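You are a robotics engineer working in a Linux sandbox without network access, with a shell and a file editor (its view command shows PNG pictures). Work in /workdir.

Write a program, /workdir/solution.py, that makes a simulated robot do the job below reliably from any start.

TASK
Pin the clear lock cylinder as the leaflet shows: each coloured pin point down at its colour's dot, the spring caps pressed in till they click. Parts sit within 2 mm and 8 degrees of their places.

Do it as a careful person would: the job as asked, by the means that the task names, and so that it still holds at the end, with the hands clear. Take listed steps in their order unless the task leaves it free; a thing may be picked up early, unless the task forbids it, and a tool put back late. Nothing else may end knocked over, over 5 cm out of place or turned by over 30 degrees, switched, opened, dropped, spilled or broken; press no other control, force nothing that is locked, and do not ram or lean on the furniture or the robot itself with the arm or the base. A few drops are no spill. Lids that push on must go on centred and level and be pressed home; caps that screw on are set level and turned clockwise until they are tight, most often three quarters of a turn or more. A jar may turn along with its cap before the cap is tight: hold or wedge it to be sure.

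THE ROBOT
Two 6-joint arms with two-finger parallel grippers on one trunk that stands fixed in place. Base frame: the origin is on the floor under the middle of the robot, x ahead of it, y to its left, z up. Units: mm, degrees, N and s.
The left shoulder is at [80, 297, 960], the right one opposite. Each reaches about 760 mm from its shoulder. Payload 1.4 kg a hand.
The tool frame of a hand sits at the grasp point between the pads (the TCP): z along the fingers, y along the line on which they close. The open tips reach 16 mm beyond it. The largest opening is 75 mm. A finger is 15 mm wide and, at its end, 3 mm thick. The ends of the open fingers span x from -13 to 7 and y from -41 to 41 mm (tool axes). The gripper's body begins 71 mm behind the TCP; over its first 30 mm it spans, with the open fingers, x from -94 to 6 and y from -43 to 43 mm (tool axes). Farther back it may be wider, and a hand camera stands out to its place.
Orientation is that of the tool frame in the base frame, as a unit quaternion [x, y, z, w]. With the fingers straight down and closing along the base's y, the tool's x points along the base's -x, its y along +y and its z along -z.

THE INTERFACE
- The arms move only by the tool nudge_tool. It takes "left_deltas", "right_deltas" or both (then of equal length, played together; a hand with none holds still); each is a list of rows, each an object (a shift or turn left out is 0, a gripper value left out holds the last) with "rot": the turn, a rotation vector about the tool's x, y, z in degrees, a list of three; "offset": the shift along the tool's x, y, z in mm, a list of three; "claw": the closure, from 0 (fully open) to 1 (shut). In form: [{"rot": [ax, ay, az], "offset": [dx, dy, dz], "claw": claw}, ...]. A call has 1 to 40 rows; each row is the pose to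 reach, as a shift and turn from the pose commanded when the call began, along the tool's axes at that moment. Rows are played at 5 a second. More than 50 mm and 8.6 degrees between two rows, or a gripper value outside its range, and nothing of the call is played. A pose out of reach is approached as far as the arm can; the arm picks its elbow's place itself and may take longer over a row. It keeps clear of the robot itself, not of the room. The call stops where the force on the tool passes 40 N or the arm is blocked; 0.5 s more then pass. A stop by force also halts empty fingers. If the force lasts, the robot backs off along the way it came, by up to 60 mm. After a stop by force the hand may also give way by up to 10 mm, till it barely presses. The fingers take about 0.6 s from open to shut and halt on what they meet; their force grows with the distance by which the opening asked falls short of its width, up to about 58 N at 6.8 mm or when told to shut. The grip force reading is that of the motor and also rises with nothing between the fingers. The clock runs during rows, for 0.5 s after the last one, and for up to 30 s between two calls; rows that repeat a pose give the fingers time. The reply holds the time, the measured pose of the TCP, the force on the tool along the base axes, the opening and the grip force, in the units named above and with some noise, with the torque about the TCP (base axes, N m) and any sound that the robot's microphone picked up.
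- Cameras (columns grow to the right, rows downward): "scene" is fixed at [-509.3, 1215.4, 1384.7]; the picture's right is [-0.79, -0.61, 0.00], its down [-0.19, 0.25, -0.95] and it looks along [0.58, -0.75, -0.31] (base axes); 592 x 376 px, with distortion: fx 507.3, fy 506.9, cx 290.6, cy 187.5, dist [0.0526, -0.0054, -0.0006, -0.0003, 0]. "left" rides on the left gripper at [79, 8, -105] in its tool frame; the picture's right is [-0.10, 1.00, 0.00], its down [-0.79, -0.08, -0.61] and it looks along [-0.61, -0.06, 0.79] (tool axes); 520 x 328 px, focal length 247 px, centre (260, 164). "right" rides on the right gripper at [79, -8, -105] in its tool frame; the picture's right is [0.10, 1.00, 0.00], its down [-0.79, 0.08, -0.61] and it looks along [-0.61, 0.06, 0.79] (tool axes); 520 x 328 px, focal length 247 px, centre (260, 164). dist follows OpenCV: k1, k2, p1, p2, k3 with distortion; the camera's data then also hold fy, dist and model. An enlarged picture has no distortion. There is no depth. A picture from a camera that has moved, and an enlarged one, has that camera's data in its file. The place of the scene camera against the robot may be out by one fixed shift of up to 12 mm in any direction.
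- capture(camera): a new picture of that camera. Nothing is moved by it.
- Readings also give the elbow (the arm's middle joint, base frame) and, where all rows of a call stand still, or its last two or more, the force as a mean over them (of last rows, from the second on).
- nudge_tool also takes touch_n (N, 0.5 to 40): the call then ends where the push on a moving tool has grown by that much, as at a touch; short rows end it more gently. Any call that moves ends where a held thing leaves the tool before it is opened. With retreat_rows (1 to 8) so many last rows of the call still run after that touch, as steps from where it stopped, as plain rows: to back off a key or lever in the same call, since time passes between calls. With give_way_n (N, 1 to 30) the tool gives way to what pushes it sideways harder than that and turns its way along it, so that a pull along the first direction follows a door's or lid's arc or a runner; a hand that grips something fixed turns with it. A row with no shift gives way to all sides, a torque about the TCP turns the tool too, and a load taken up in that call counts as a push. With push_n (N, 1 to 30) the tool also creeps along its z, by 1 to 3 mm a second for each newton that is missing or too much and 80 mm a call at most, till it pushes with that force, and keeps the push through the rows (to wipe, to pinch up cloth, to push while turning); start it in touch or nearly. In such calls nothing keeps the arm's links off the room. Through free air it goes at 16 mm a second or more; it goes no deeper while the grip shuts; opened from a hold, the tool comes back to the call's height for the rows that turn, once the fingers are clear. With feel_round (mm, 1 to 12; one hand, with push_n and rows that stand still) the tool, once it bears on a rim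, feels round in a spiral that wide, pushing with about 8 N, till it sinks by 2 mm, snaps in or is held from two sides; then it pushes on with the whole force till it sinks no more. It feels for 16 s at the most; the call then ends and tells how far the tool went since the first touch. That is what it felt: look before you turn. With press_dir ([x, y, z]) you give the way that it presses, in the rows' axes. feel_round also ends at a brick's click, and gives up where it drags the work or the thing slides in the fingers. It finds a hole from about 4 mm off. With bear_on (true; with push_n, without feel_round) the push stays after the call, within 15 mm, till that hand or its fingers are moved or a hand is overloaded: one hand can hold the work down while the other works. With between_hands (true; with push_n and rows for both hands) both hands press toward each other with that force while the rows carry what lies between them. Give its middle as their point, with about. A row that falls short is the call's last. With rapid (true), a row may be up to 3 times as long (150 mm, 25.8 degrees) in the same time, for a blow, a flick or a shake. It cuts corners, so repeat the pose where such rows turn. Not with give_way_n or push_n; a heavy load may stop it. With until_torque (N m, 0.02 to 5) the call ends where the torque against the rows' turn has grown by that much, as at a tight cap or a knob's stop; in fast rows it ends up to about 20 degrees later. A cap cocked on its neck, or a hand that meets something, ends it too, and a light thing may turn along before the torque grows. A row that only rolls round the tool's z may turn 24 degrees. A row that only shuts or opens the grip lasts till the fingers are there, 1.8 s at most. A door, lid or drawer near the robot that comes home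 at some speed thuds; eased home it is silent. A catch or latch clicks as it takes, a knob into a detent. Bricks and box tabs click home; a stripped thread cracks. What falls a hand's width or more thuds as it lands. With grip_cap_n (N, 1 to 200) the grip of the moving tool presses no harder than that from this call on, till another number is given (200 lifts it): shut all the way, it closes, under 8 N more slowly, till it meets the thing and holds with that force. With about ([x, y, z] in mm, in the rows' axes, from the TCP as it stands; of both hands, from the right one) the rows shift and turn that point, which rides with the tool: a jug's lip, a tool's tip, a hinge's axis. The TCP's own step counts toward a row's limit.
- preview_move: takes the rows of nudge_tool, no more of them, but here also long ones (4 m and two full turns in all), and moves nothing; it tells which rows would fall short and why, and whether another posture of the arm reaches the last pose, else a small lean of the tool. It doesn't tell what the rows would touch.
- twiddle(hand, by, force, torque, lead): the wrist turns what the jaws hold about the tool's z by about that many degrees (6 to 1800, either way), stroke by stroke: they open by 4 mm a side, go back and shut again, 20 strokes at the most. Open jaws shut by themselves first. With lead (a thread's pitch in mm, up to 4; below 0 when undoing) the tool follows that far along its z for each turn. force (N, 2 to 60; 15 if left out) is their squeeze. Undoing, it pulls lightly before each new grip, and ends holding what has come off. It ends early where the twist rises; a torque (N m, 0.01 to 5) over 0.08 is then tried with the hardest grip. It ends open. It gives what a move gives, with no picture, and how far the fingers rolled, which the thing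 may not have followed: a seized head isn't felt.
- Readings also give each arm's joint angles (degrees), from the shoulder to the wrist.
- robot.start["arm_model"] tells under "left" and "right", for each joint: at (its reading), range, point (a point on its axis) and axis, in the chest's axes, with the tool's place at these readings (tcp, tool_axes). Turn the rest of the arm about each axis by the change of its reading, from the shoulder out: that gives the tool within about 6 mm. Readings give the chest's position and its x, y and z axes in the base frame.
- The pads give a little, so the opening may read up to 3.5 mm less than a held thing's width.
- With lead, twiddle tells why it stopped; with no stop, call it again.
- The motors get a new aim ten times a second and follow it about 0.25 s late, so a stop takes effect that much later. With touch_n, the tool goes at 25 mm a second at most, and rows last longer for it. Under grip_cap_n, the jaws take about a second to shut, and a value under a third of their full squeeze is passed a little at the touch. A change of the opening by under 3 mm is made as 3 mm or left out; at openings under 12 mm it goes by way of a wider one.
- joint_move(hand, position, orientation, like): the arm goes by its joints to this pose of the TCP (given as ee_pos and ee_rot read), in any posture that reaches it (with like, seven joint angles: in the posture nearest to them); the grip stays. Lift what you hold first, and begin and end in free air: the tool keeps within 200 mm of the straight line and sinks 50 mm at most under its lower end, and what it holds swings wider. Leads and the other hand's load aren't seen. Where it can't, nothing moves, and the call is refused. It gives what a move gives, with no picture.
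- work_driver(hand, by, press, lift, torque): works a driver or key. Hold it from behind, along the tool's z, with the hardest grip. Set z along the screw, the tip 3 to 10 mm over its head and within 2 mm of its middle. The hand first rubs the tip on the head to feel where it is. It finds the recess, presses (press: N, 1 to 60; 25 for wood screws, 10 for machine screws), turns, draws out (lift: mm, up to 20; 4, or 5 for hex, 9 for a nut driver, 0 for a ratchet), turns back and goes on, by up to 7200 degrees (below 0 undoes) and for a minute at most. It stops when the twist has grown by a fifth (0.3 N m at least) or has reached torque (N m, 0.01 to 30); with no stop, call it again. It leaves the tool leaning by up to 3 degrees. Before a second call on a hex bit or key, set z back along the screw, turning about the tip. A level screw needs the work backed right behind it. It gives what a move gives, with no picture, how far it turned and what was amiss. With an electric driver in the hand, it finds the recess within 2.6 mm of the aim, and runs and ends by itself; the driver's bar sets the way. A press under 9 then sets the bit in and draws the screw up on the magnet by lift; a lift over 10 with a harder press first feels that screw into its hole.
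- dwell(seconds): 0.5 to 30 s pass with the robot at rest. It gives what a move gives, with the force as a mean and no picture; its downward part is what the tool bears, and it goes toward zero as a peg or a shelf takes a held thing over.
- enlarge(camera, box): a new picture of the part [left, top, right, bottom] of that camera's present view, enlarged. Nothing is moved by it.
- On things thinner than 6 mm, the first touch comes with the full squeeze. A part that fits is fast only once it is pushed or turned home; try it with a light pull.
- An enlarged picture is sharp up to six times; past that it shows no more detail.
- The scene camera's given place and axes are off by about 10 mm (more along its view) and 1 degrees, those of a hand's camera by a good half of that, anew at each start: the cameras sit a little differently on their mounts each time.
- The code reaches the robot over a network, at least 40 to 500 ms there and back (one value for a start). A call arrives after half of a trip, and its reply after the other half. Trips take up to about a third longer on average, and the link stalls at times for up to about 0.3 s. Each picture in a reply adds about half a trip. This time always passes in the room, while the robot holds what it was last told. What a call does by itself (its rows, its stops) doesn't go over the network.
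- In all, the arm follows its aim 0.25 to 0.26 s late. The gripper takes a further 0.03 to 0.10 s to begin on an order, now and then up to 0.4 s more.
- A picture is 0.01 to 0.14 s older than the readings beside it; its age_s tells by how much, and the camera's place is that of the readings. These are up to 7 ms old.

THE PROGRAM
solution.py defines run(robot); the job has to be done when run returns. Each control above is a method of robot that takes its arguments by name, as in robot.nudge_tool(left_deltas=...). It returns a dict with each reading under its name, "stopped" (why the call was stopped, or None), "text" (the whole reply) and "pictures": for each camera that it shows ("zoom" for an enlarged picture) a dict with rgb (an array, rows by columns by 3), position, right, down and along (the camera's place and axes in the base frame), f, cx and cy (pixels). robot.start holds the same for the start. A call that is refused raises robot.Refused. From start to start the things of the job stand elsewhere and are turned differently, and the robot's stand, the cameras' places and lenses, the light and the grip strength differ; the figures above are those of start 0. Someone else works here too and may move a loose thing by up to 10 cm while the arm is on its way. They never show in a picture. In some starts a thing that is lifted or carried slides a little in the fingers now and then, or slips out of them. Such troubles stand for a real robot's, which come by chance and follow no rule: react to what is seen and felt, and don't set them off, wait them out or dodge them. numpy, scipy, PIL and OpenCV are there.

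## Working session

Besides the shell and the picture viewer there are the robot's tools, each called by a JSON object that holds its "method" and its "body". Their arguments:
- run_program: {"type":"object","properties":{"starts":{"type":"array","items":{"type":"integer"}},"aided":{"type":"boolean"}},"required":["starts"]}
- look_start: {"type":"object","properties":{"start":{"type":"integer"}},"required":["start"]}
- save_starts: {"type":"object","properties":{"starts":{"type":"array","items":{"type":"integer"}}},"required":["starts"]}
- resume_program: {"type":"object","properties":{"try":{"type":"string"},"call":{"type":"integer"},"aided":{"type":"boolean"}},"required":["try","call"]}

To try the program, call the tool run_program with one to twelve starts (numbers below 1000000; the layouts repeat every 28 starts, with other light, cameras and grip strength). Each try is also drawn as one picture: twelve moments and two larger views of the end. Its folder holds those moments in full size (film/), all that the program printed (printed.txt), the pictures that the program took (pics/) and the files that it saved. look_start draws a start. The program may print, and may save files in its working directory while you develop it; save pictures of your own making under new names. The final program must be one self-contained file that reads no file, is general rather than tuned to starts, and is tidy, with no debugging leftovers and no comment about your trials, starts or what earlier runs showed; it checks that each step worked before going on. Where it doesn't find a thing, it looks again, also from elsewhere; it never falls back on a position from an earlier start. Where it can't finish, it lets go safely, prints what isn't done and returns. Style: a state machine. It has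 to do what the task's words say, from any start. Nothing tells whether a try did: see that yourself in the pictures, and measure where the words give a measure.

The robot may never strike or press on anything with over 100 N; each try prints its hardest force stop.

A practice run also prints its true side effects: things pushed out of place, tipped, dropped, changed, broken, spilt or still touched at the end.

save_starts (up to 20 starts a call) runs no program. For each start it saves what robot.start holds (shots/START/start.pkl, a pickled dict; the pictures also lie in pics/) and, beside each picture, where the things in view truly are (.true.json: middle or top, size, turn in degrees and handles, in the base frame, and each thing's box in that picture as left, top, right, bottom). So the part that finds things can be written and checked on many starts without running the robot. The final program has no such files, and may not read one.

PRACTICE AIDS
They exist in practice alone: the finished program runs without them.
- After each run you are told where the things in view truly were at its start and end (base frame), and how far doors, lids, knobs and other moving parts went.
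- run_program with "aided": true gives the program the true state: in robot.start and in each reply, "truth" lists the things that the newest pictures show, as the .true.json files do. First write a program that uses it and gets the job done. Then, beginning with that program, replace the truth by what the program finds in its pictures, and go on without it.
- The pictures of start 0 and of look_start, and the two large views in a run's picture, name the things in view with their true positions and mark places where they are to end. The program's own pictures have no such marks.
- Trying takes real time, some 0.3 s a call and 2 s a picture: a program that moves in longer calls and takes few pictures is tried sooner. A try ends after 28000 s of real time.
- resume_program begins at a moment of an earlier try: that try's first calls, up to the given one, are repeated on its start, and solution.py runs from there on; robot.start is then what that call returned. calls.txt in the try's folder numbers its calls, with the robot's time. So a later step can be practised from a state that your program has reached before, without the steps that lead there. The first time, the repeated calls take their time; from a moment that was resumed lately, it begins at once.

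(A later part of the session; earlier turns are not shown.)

{"method": "run_program", "body": {"starts": [0,1,2,3,4,5,6,7,8,9,10,11], "aided": true}}

```text
start 0: the program ran to its end; ended at 191 s after 105 calls; force stops 0; side effects: none; picture: runs/025_start0/film.png
truly, at the start (base frame, mm): cylinder core middle [419.0, -459.0, 767.0], turned 166.0 degrees; giant key middle [582.0, -181.0, 780.0], turned -90.0 degrees; green key pin middle [389.0, 156.0, 763.0], turned 73.0 degrees; driver pin middle [551.0, 348.0, 750.0], turned 129.0 degrees; purple key pin middle [440.0, 185.0, 768.0], turned -90.0 degrees; driver pin middle [525.0, 240.0, 761.0], turned -90.0 degrees; orange key pin middle [486.0, 314.0, 765.0], turned 48.0 degrees; driver pin middle [516.0, 203.0, 761.0], turned 134.0 degrees; red key pin middle [423.0, 363.0, 746.0], turned 176.0 degrees; driver pin middle [623.0, 298.0, 761.0], turned -144.0 degrees; yellow key pin middle [344.0, 273.0, 762.0], turned 66.0 degrees; driver pin middle [583.0, 240.0, 761.0], turned -90.0 degrees; blue key pin middle [440.0, 240.0, 766.0], turned -90.0 degrees; driver pin middle [583.0, 155.0, 761.0], turned -33.0 degrees; spring cap middle [378.0, 118.0, 771.0], turned -90.0 degrees; spring cap middle [378.0, 76.0, 771.0], turned -90.0 degrees
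truly, at the end (base frame, mm): cylinder core middle [419.0, -459.0, 767.0], turned 166.0 degrees; giant key middle [582.0, -181.0, 780.0], turned -90.0 degrees; green key pin middle [389.0, 156.0, 763.0], turned 73.0 degrees; driver pin middle [551.0, 348.0, 750.0], turned 129.0 degrees; purple key pin middle [440.0, 185.0, 768.0], turned -90.0 degrees; driver pin middle [525.0, 240.0, 761.0], turned -90.0 degrees; orange key pin middle [486.0, 314.0, 765.0], turned 48.0 degrees; driver pin middle [516.0, 203.0, 761.0], turned 134.0 degrees; red key pin middle [423.0, 363.0, 746.0], turned 176.0 degrees; driver pin middle [623.0, 298.0, 761.0], turned -144.0 degrees; yellow key pin middle [344.0, 273.0, 762.0], turned 66.0 degrees; driver pin middle [583.0, 240.0, 761.0], turned -90.0 degrees; blue key pin middle [440.0, 240.0, 766.0], turned -90.0 degrees; driver pin middle [583.0, 155.0, 761.0], turned -33.0 degrees; spring cap middle [378.0, 118.0, 771.0], turned -90.0 degrees; spring cap middle [378.0, 76.0, 771.0], turned -90.0 degrees

start 1: the program ran to its end; ended at 142 s after 105 calls; force stops 0; side effects: none; picture: runs/025_start1/film.png
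truly, at the start (base frame, mm): cylinder core middle [579.0, -310.0, 777.0], turned 21.0 degrees; giant key middle [682.0, -231.0, 780.0], turned -90.0 degrees; green key pin middle [455.0, 113.0, 763.0], turned -65.0 degrees; driver pin middle [621.0, 301.0, 746.0], turned -6.0 degrees; purple key pin middle [540.0, 135.0, 768.0], turned -90.0 degrees; driver pin middle [650.0, 210.0, 761.0], turned 1.0 degrees; orange key pin middle [500.0, 287.0, 765.0], turned -112.0 degrees; driver pin middle [562.0, 95.0, 761.0], turned 44.0 degrees; red key pin middle [482.0, 245.0, 760.0], turned -90.0 degrees; driver pin middle [674.0, 305.0, 746.0], turned -179.0 degrees; yellow key pin middle [461.0, 204.0, 762.0], turned 48.0 degrees; driver pin middle [683.0, 190.0, 761.0], turned -90.0 degrees; blue key pin middle [540.0, 190.0, 766.0], turned -90.0 degrees; driver pin middle [691.0, 103.0, 761.0], turned 25.0 degrees; spring cap middle [478.0, 68.0, 771.0], turned -90.0 degrees; spring cap middle [396.0, 57.0, 747.0], turned -19.0 degrees
truly, at the end (base frame, mm): cylinder core middle [579.0, -310.0, 777.0], turned 21.0 degrees; giant key middle [682.0, -231.0, 780.0], turned -90.0 degrees; green key pin middle [455.0, 113.0, 763.0], turned -65.0 degrees; driver pin middle [621.0, 301.0, 746.0], turned -6.0 degrees; purple key pin middle [540.0, 135.0, 768.0], turned -90.0 degrees; driver pin middle [650.0, 210.0, 761.0], turned 1.0 degrees; orange key pin middle [500.0, 287.0, 765.0], turned -112.0 degrees; driver pin middle [562.0, 95.0, 761.0], turned 44.0 degrees; red key pin middle [482.0, 245.0, 760.0], turned -90.0 degrees; driver pin middle [674.0, 305.0, 746.0], turned -179.0 degrees; yellow key pin middle [461.0, 204.0, 762.0], turned 48.0 degrees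; driver pin middle [683.0, 190.0, 761.0], turned -90.0 degrees; blue key pin middle [540.0, 190.0, 766.0], turned -90.0 degrees; driver pin middle [691.0, 103.0, 761.0], turned 25.0 degrees; spring cap middle [478.0, 68.0, 771.0], turned -90.0 degrees; spring cap middle [396.0, 57.0, 747.0], turned -19.0 degrees

start 2: the program ran to its end; ended at 186 s after 105 calls; force stops 0; side effects: none; picture: runs/025_start2/film.png
truly, at the start (base frame, mm): cylinder core middle [423.0, -226.0, 775.0], turned 178.0 degrees; giant key middle [632.0, -131.0, 780.0], turned -90.0 degrees; green key pin middle [424.0, 204.0, 763.0], turned 0.0 degrees; driver pin middle [547.0, 328.0, 761.0], turned -47.0 degrees; purple key pin middle [481.0, 195.0, 768.0], turned -157.0 degrees; driver pin middle [543.0, 260.0, 761.0], turned 58.0 degrees; orange key pin middle [451.0, 422.0, 754.0], turned -92.0 degrees; driver pin middle [540.0, 216.0, 761.0], turned -22.0 degrees; red key pin middle [432.0, 345.0, 760.0], turned -90.0 degrees; driver pin middle [603.0, 342.0, 761.0], turned -42.0 degrees; yellow key pin middle [432.0, 290.0, 762.0], turned -90.0 degrees; driver pin middle [676.0, 271.0, 761.0], turned -107.0 degrees; blue key pin middle [516.0, 305.0, 766.0], turned 177.0 degrees; driver pin middle [592.0, 214.0, 761.0], turned 38.0 degrees; spring cap middle [376.0, 160.0, 747.0], turned 173.0 degrees; spring cap middle [428.0, 126.0, 771.0], turned -90.0 degrees
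truly, at the end (base frame, mm): cylinder core middle [423.0, -226.0, 775.0], turned 178.0 degrees; giant key middle [632.0, -131.0, 780.0], turned -90.0 degrees; green key pin middle [424.0, 204.0, 763.0], turned 0.0 degrees; driver pin middle [547.0, 328.0, 761.0], turned -47.0 degrees; purple key pin middle [481.0, 195.0, 768.0], turned -157.0 degrees; driver pin middle [543.0, 260.0, 761.0], turned 58.0 degrees; orange key pin middle [451.0, 422.0, 754.0], turned -92.0 degrees; driver pin middle [540.0, 216.0, 761.0], turned -22.0 degrees; red key pin middle [432.0, 345.0, 760.0], turned -90.0 degrees; driver pin middle [603.0, 342.0, 761.0], turned -42.0 degrees; yellow key pin middle [432.0, 290.0, 762.0], turned -90.0 degrees; driver pin middle [676.0, 271.0, 761.0], turned -107.0 degrees; blue key pin middle [516.0, 305.0, 766.0], turned 177.0 degrees; driver pin middle [592.0, 214.0, 761.0], turned 38.0 degrees; spring cap middle [376.0, 160.0, 747.0], turned 173.0 degrees; spring cap middle [428.0, 126.0, 771.0], turned -90.0 degrees

start 3: the program ran to its end; ended at 180 s after 102 calls; force stops 0; side effects: none; picture: runs/025_start3/film.png
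truly, at the start (base frame, mm): cylinder core middle [492.0, -418.0, 778.0], turned -159.0 degrees; giant key middle [632.0, -331.0, 780.0], turned -90.0 degrees; green key pin middle [402.0, 41.0, 763.0], turned -79.0 degrees; driver pin middle [526.0, 216.0, 750.0], turned -104.0 degrees; purple key pin middle [490.0, 35.0, 768.0], turned -90.0 degrees; driver pin middle [547.0, 75.0, 761.0], turned -132.0 degrees; orange key pin middle [458.0, 229.0, 754.0], turned -33.0 degrees; driver pin middle [525.0, 41.0, 761.0], turned 82.0 degrees; red key pin middle [429.0, 202.0, 746.0], turned 5.0 degrees; driver pin middle [659.0, 170.0, 761.0], turned 16.0 degrees; yellow key pin middle [417.0, 109.0, 762.0], turned 20.0 degrees; driver pin middle [658.0, 68.0, 761.0], turned -44.0 degrees; blue key pin middle [490.0, 90.0, 766.0], turned -90.0 degrees; driver pin middle [602.0, 5.0, 761.0], turned -140.0 degrees; spring cap middle [403.0, -16.0, 758.0], turned -88.0 degrees; spring cap middle [428.0, -74.0, 771.0], turned -90.0 degrees
truly, at the end (base frame, mm): cylinder core middle [492.0, -418.0, 778.0], turned -159.0 degrees; giant key middle [632.0, -331.0, 780.0], turned -90.0 degrees; green key pin middle [402.0, 41.0, 763.0], turned -79.0 degrees; driver pin middle [526.0, 216.0, 750.0], turned -104.0 degrees; purple key pin middle [490.0, 35.0, 768.0], turned -90.0 degrees; driver pin middle [547.0, 75.0, 761.0], turned -132.0 degrees; orange key pin middle [458.0, 229.0, 754.0], turned -33.0 degrees; driver pin middle [525.0, 41.0, 761.0], turned 82.0 degrees; red key pin middle [429.0, 202.0, 746.0], turned 5.0 degrees; driver pin middle [659.0, 170.0, 761.0], turned 16.0 degrees; yellow key pin middle [417.0, 109.0, 762.0], turned 20.0 degrees;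 driver pin middle [658.0, 68.0, 761.0], turned -44.0 degrees; blue key pin middle [490.0, 90.0, 766.0], turned -90.0 degrees; driver pin middle [602.0, 5.0, 761.0], turned -140.0 degrees; spring cap middle [403.0, -16.0, 758.0], turned -88.0 degrees; spring cap middle [428.0, -74.0, 771.0], turned -90.0 degrees

start 4: the program ran to its end; ended at 156 s after 103 calls; force stops 0; side effects: none; picture: runs/025_start4/film.png
truly, at the start (base frame, mm): cylinder core middle [461.0, -386.0, 777.0], turned 73.0 degrees; giant key middle [582.0, -331.0, 780.0], turned -90.0 degrees; green key pin middle [375.0, -1.0, 763.0], turned -20.0 degrees; driver pin middle [559.0, 158.0, 761.0], turned 39.0 degrees; purple key pin middle [440.0, 35.0, 768.0], turned -90.0 degrees; driver pin middle [493.0, 100.0, 757.0], turned 71.0 degrees; orange key pin middle [464.0, 203.0, 754.0], turned -29.0 degrees; driver pin middle [501.0, 53.0, 761.0], turned -6.0 degrees; red key pin middle [379.0, 198.0, 750.0], turned -28.0 degrees; driver pin middle [619.0, 228.0, 750.0], turned -27.0 degrees; yellow key pin middle [346.0, 120.0, 762.0], turned -136.0 degrees; driver pin middle [583.0, 90.0, 761.0], turned -90.0 degrees; blue key pin middle [440.0, 90.0, 766.0], turned -90.0 degrees; driver pin middle [612.0, 13.0, 761.0], turned 117.0 degrees; spring cap middle [378.0, -32.0, 771.0], turned -90.0 degrees; spring cap middle [348.0, -73.0, 758.0], turned 107.0 degrees
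truly, at the end (base frame, mm): cylinder core middle [461.0, -386.0, 777.0], turned 73.0 degrees; giant key middle [582.0, -331.0, 780.0], turned -90.0 degrees; green key pin middle [375.0, -1.0, 763.0], turned -20.0 degrees; driver pin middle [559.0, 158.0, 761.0], turned 39.0 degrees; purple key pin middle [440.0, 35.0, 768.0], turned -90.0 degrees; driver pin middle [493.0, 100.0, 757.0], turned 71.0 degrees; orange key pin middle [464.0, 203.0, 754.0], turned -29.0 degrees; driver pin middle [501.0, 53.0, 761.0], turned -6.0 degrees; red key pin middle [379.0, 198.0, 750.0], turned -28.0 degrees; driver pin middle [619.0, 228.0, 750.0], turned -27.0 degrees; yellow key pin middle [346.0, 120.0, 762.0], turned -136.0 degrees; driver pin middle [583.0, 90.0, 761.0], turned -90.0 degrees; blue key pin middle [440.0, 90.0, 766.0], turned -90.0 degrees; driver pin middle [612.0, 13.0, 761.0], turned 117.0 degrees; spring cap middle [378.0, -32.0, 771.0], turned -90.0 degrees; spring cap middle [348.0, -73.0, 758.0], turned 107.0 degrees

start 5: the program ran to its end; ended at 147 s after 105 calls; force stops 0; side effects: none; picture: runs/025_start5/film.png
truly, at the start (base frame, mm): cylinder core middle [481.0, -244.0, 777.0], turned 125.0 degrees; giant key middle [582.0, -181.0, 780.0], turned -90.0 degrees; green key pin middle [343.0, 168.0, 763.0], turned -137.0 degrees; driver pin middle [479.0, 350.0, 746.0], turned -180.0 degrees; purple key pin middle [464.0, 172.0, 768.0], turned 35.0 degrees; driver pin middle [487.0, 254.0, 761.0], turned 81.0 degrees; orange key pin middle [440.0, 295.0, 765.0], turned -90.0 degrees; driver pin middle [529.0, 162.0, 761.0], turned -46.0 degrees; red key pin middle [382.0, 295.0, 760.0], turned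 -90.0 degrees; driver pin middle [633.0, 284.0, 761.0], turned 2.0 degrees; yellow key pin middle [332.0, 202.0, 751.0], turned 97.0 degrees; driver pin middle [546.0, 201.0, 761.0], turned -80.0 degrees; blue key pin middle [444.0, 221.0, 766.0], turned -65.0 degrees; driver pin middle [583.0, 185.0, 761.0], turned -90.0 degrees; spring cap middle [399.0, 149.0, 758.0], turned 87.0 degrees; spring cap middle [378.0, 76.0, 771.0], turned -90.0 degrees
truly, at the end (base frame, mm): cylinder core middle [481.0, -244.0, 777.0], turned 125.0 degrees; giant key middle [582.0, -181.0, 780.0], turned -90.0 degrees; green key pin middle [343.0, 168.0, 763.0], turned -137.0 degrees; driver pin middle [479.0, 350.0, 746.0], turned -180.0 degrees; purple key pin middle [464.0, 172.0, 768.0], turned 35.0 degrees; driver pin middle [487.0, 254.0, 761.0], turned 81.0 degrees; orange key pin middle [440.0, 295.0, 765.0], turned -90.0 degrees; driver pin middle [529.0, 162.0, 761.0], turned -46.0 degrees; red key pin middle [382.0, 295.0, 760.0], turned -90.0 degrees; driver pin middle [633.0, 284.0, 761.0], turned 2.0 degrees; yellow key pin middle [332.0, 202.0, 751.0], turned 97.0 degrees; driver pin middle [546.0, 201.0, 761.0], turned -80.0 degrees; blue key pin middle [444.0, 221.0, 766.0], turned -65.0 degrees; driver pin middle [583.0, 185.0, 761.0], turned -90.0 degrees; spring cap middle [399.0, 149.0, 758.0], turned 87.0 degrees; spring cap middle [378.0, 76.0, 771.0], turned -90.0 degrees

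start 6: the program ran to its end; ended at 171 s after 102 calls; force stops 0; side effects: none; picture: runs/025_start6/film.png
truly, at the start (base frame, mm): cylinder core middle [495.0, -340.0, 777.0], turned -109.0 degrees; giant key middle [582.0, -281.0, 780.0], turned -90.0 degrees; green key pin middle [410.0, 91.0, 763.0], turned -63.0 degrees; driver pin middle [524.0, 232.0, 761.0], turned 159.0 degrees; purple key pin middle [440.0, 85.0, 768.0], turned -90.0 degrees; driver pin middle [515.0, 108.0, 759.0], turned 5.0 degrees; orange key pin middle [482.0, 271.0, 754.0], turned -58.0 degrees; driver pin middle [508.0, 60.0, 761.0], turned -2.0 degrees; red key pin middle [399.0, 283.0, 750.0], turned 159.0 degrees; driver pin middle [557.0, 199.0, 761.0], turned 112.0 degrees; yellow key pin middle [332.0, 180.0, 751.0], turned -77.0 degrees; driver pin middle [561.0, 110.0, 761.0], turned 132.0 degrees; blue key pin middle [474.0, 133.0, 766.0], turned -1.0 degrees; driver pin middle [568.0, 58.0, 761.0], turned 42.0 degrees; spring cap middle [304.0, 5.0, 747.0], turned -3.0 degrees; spring cap middle [378.0, -24.0, 771.0], turned -90.0 degrees
truly, at the end (base frame, mm): cylinder core middle [495.0, -340.0, 777.0], turned -109.0 degrees; giant key middle [582.0, -281.0, 780.0], turned -90.0 degrees; green key pin middle [410.0, 91.0, 763.0], turned -63.0 degrees; driver pin middle [524.0, 232.0, 761.0], turned 159.0 degrees; purple key pin middle [440.0, 85.0, 768.0], turned -90.0 degrees; driver pin middle [515.0, 108.0, 759.0], turned 5.0 degrees; orange key pin middle [482.0, 271.0, 754.0], turned -58.0 degrees; driver pin middle [508.0, 60.0, 761.0], turned -2.0 degrees; red key pin middle [399.0, 283.0, 750.0], turned 159.0 degrees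; driver pin middle [557.0, 199.0, 761.0], turned 112.0 degrees; yellow key pin middle [332.0, 180.0, 751.0], turned -77.0 degrees; driver pin middle [561.0, 110.0, 761.0], turned 132.0 degrees; blue key pin middle [474.0, 133.0, 766.0], turned -1.0 degrees; driver pin middle [568.0, 58.0, 761.0], turned 42.0 degrees; spring cap middle [304.0, 5.0, 747.0], turned -3.0 degrees; spring cap middle [378.0, -24.0, 771.0], turned -90.0 degrees

start 7: the program ran to its end; ended at 153 s after 104 calls; force stops 0; side effects: none; picture: runs/025_start7/film.png
truly, at the start (base frame, mm): cylinder core middle [484.0, -411.0, 775.0], turned -92.0 degrees; giant key middle [582.0, -331.0, 780.0], turned -90.0 degrees; green key pin middle [360.0, 44.0, 763.0], turned -87.0 degrees; driver pin middle [532.0, 166.0, 761.0], turned 107.0 degrees; purple key pin middle [492.0, 38.0, 768.0], turned 37.0 degrees; driver pin middle [530.0, 71.0, 761.0], turned -130.0 degrees; orange key pin middle [469.0, 159.0, 765.0], turned 53.0 degrees; driver pin middle [525.0, 35.0, 761.0], turned -90.0 degrees; red key pin middle [425.0, 216.0, 750.0], turned 111.0 degrees; driver pin middle [599.0, 241.0, 750.0], turned 62.0 degrees; yellow key pin middle [382.0, 90.0, 762.0], turned -90.0 degrees; driver pin middle [606.0, 110.0, 761.0], turned -55.0 degrees; blue key pin middle [498.0, 80.0, 766.0], turned 137.0 degrees; driver pin middle [562.0, 51.0, 761.0], turned 83.0 degrees; spring cap middle [368.0, 1.0, 758.0], turned 4.0 degrees; spring cap middle [355.0, -81.0, 758.0], turned 8.0 degrees
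truly, at the end (base frame, mm): cylinder core middle [484.0, -411.0, 775.0], turned -92.0 degrees; giant key middle [582.0, -331.0, 780.0], turned -90.0 degrees; green key pin middle [360.0, 44.0, 763.0], turned -87.0 degrees; driver pin middle [532.0, 166.0, 761.0], turned 107.0 degrees; purple key pin middle [492.0, 38.0, 768.0], turned 37.0 degrees; driver pin middle [530.0, 71.0, 761.0], turned -130.0 degrees; orange key pin middle [469.0, 159.0, 765.0], turned 53.0 degrees; driver pin middle [525.0, 35.0, 761.0], turned -90.0 degrees; red key pin middle [425.0, 216.0, 750.0], turned 111.0 degrees; driver pin middle [599.0, 241.0, 750.0], turned 62.0 degrees; yellow key pin middle [382.0, 90.0, 762.0], turned -90.0 degrees; driver pin middle [606.0, 110.0, 761.0], turned -55.0 degrees; blue key pin middle [498.0, 80.0, 766.0], turned 137.0 degrees; driver pin middle [562.0, 51.0, 761.0], turned 83.0 degrees; spring cap middle [368.0, 1.0, 758.0], turned 4.0 degrees; spring cap middle [355.0, -81.0, 758.0], turned 8.0 degrees

start 8: the program ran to its end; ended at 148 s after 105 calls; force stops 0; side effects: none; picture: runs/025_start8/film.png
truly, at the start (base frame, mm): cylinder core middle [514.0, -345.0, 777.0], turned 73.0 degrees; giant key middle [582.0, -281.0, 780.0], turned -90.0 degrees; green key pin middle [349.0, 35.0, 763.0], turned 52.0 degrees; driver pin middle [506.0, 190.0, 761.0], turned 109.0 degrees; purple key pin middle [477.0, 106.0, 768.0], turned -77.0 degrees; driver pin middle [496.0, 152.0, 761.0], turned -147.0 degrees; orange key pin middle [432.0, 262.0, 754.0], turned -12.0 degrees; driver pin middle [521.0, 66.0, 761.0], turned -32.0 degrees; red key pin middle [386.0, 214.0, 760.0], turned -163.0 degrees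; driver pin middle [584.0, 262.0, 750.0], turned 99.0 degrees; yellow key pin middle [412.0, 157.0, 762.0], turned -179.0 degrees; driver pin middle [562.0, 124.0, 761.0], turned -20.0 degrees; blue key pin middle [440.0, 140.0, 766.0], turned -90.0 degrees; driver pin middle [631.0, 93.0, 761.0], turned 168.0 degrees; spring cap middle [378.0, 18.0, 771.0], turned -90.0 degrees; spring cap middle [308.0, -65.0, 747.0], turned 44.0 degrees
truly, at the end (base frame, mm): cylinder core middle [514.0, -345.0, 777.0], turned 73.0 degrees; giant key middle [582.0, -281.0, 780.0], turned -90.0 degrees; green key pin middle [349.0, 35.0, 763.0], turned 52.0 degrees; driver pin middle [506.0, 190.0, 761.0], turned 109.0 degrees; purple key pin middle [477.0, 106.0, 768.0], turned -77.0 degrees; driver pin middle [496.0, 152.0, 761.0], turned -147.0 degrees; orange key pin middle [432.0, 262.0, 754.0], turned -12.0 degrees; driver pin middle [521.0, 66.0, 761.0], turned -32.0 degrees; red key pin middle [386.0, 214.0, 760.0], turned -163.0 degrees; driver pin middle [584.0, 262.0, 750.0], turned 99.0 degrees; yellow key pin middle [412.0, 157.0, 762.0], turned -179.0 degrees; driver pin middle [562.0, 124.0, 761.0], turned -20.0 degrees; blue key pin middle [440.0, 140.0, 766.0], turned -90.0 degrees; driver pin middle [631.0, 93.0, 761.0], turned 168.0 degrees; spring cap middle [378.0, 18.0, 771.0], turned -90.0 degrees; spring cap middle [308.0, -65.0, 747.0], turned 44.0 degrees

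start 9: the program ran to its end; ended at 152 s after 106 calls; force stops 0; side effects: none; picture: runs/025_start9/film.png
truly, at the start (base frame, mm): cylinder core middle [395.0, -204.0, 780.0], turned -90.0 degrees; giant key middle [582.0, -181.0, 780.0], turned -90.0 degrees; green key pin middle [411.0, 199.0, 763.0], turned 64.0 degrees; driver pin middle [533.0, 346.0, 750.0], turned 56.0 degrees; purple key pin middle [476.0, 163.0, 768.0], turned 42.0 degrees; driver pin middle [498.0, 250.0, 761.0], turned -150.0 degrees; orange key pin middle [472.0, 352.0, 754.0], turned -44.0 degrees; driver pin middle [506.0, 193.0, 761.0], turned 167.0 degrees; red key pin middle [380.0, 387.0, 750.0], turned 137.0 degrees; driver pin middle [563.0, 318.0, 761.0], turned 37.0 degrees; yellow key pin middle [341.0, 260.0, 762.0], turned -176.0 degrees; driver pin middle [583.0, 240.0, 761.0], turned -90.0 degrees; blue key pin middle [468.0, 222.0, 766.0], turned 74.0 degrees; driver pin middle [623.0, 204.0, 761.0], turned 177.0 degrees; spring cap middle [330.0, 123.0, 754.0], turned -178.0 degrees; spring cap middle [343.0, 93.0, 757.0], turned 139.0 degrees
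truly, at the end (base frame, mm): cylinder core middle [395.0, -204.0, 780.0], turned -90.0 degrees; giant key middle [582.0, -181.0, 780.0], turned -90.0 degrees; green key pin middle [411.0, 199.0, 763.0], turned 64.0 degrees; driver pin middle [533.0, 346.0, 750.0], turned 56.0 degrees; purple key pin middle [476.0, 163.0, 768.0], turned 42.0 degrees; driver pin middle [498.0, 250.0, 761.0], turned -150.0 degrees; orange key pin middle [472.0, 352.0, 754.0], turned -44.0 degrees; driver pin middle [506.0, 193.0, 761.0], turned 167.0 degrees; red key pin middle [380.0, 387.0, 750.0], turned 137.0 degrees; driver pin middle [563.0, 318.0, 761.0], turned 37.0 degrees; yellow key pin middle [341.0, 260.0, 762.0], turned -176.0 degrees; driver pin middle [583.0, 240.0, 761.0], turned -90.0 degrees; blue key pin middle [468.0, 222.0, 766.0], turned 74.0 degrees; driver pin middle [623.0, 204.0, 761.0], turned 177.0 degrees; spring cap middle [330.0, 123.0, 754.0], turned -178.0 degrees; spring cap middle [343.0, 93.0, 757.0], turned 139.0 degrees

start 10: the program ran to its end; ended at 170 s after 106 calls; force stops 0; side effects: none; picture: runs/025_start10/film.png
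truly, at the start (base frame, mm): cylinder core middle [430.0, -233.0, 777.0], turned -9.0 degrees; giant key middle [582.0, -131.0, 780.0], turned -90.0 degrees; green key pin middle [351.0, 250.0, 763.0], turned -11.0 degrees; driver pin middle [513.0, 443.0, 750.0], turned -173.0 degrees; purple key pin middle [440.0, 235.0, 768.0], turned -90.0 degrees; driver pin middle [500.0, 297.0, 761.0], turned 68.0 degrees; orange key pin middle [453.0, 402.0, 754.0], turned -105.0 degrees; driver pin middle [478.0, 236.0, 761.0], turned -22.0 degrees; red key pin middle [401.0, 425.0, 750.0], turned -125.0 degrees; driver pin middle [615.0, 431.0, 750.0], turned -39.0 degrees; yellow key pin middle [361.0, 301.0, 762.0], turned -50.0 degrees; driver pin middle [554.0, 290.0, 761.0], turned -133.0 degrees; blue key pin middle [440.0, 290.0, 766.0], turned -90.0 degrees; driver pin middle [583.0, 235.0, 761.0], turned -90.0 degrees; spring cap middle [352.0, 175.0, 758.0], turned 43.0 degrees; spring cap middle [378.0, 126.0, 771.0], turned -90.0 degrees
truly, at the end (base frame, mm): cylinder core middle [430.0, -233.0, 777.0], turned -9.0 degrees; giant key middle [582.0, -131.0, 780.0], turned -90.0 degrees; green key pin middle [351.0, 250.0, 763.0], turned -11.0 degrees; driver pin middle [513.0, 443.0, 750.0], turned -173.0 degrees; purple key pin middle [440.0, 235.0, 768.0], turned -90.0 degrees; driver pin middle [500.0, 297.0, 761.0], turned 68.0 degrees; orange key pin middle [453.0, 402.0, 754.0], turned -105.0 degrees; driver pin middle [478.0, 236.0, 761.0], turned -22.0 degrees; red key pin middle [401.0, 425.0, 750.0], turned -125.0 degrees; driver pin middle [615.0, 431.0, 750.0], turned -39.0 degrees; yellow key pin middle [361.0, 301.0, 762.0], turned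 -50.0 degrees; driver pin middle [554.0, 290.0, 761.0], turned -133.0 degrees; blue key pin middle [440.0, 290.0, 766.0], turned -90.0 degrees; driver pin middle [583.0, 235.0, 761.0], turned -90.0 degrees; spring cap middle [352.0, 175.0, 758.0], turned 43.0 degrees; spring cap middle [378.0, 126.0, 771.0], turned -90.0 degrees

start 11: the program ran to its end; ended at 137 s after 104 calls; force stops 0; side effects: none; picture: runs/025_start11/film.png
truly, at the start (base frame, mm): cylinder core middle [445.0, -304.0, 780.0], turned -90.0 degrees; giant key middle [632.0, -281.0, 780.0], turned -90.0 degrees; green key pin middle [373.0, 71.0, 746.0], turned -88.0 degrees; driver pin middle [563.0, 230.0, 761.0], turned -146.0 degrees; purple key pin middle [529.0, 93.0, 768.0], turned -150.0 degrees; driver pin middle [595.0, 138.0, 761.0], turned 44.0 degrees; orange key pin middle [455.0, 249.0, 754.0], turned 146.0 degrees; driver pin middle [557.0, 104.0, 761.0], turned -90.0 degrees; red key pin middle [432.0, 195.0, 760.0], turned -90.0 degrees; driver pin middle [676.0, 260.0, 750.0], turned 93.0 degrees; yellow key pin middle [378.0, 142.0, 746.0], turned 92.0 degrees; driver pin middle [651.0, 154.0, 761.0], turned -125.0 degrees; blue key pin middle [510.0, 152.0, 766.0], turned 92.0 degrees; driver pin middle [653.0, 44.0, 761.0], turned 179.0 degrees; spring cap middle [428.0, 18.0, 771.0], turned -90.0 degrees; spring cap middle [428.0, -24.0, 771.0], turned -90.0 degrees
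truly, at the end (base frame, mm): cylinder core middle [445.0, -304.0, 780.0], turned -90.0 degrees; giant key middle [632.0, -281.0, 780.0], turned -90.0 degrees; green key pin middle [373.0, 71.0, 746.0], turned -88.0 degrees; driver pin middle [563.0, 230.0, 761.0], turned -146.0 degrees; purple key pin middle [529.0, 93.0, 768.0], turned -150.0 degrees; driver pin middle [595.0, 138.0, 761.0], turned 44.0 degrees; orange key pin middle [455.0, 249.0, 754.0], turned 146.0 degrees; driver pin middle [557.0, 104.0, 761.0], turned -90.0 degrees; red key pin middle [432.0, 195.0, 760.0], turned -90.0 degrees; driver pin middle [676.0, 260.0, 750.0], turned 93.0 degrees; yellow key pin middle [378.0, 142.0, 746.0], turned 92.0 degrees; driver pin middle [651.0, 154.0, 761.0], turned -125.0 degrees; blue key pin middle [510.0, 152.0, 766.0], turned 92.0 degrees; driver pin middle [653.0, 44.0, 761.0], turned 179.0 degrees; spring cap middle [428.0, 18.0, 771.0], turned -90.0 degrees; spring cap middle [428.0, -24.0, 771.0], turned -90.0 degrees
```

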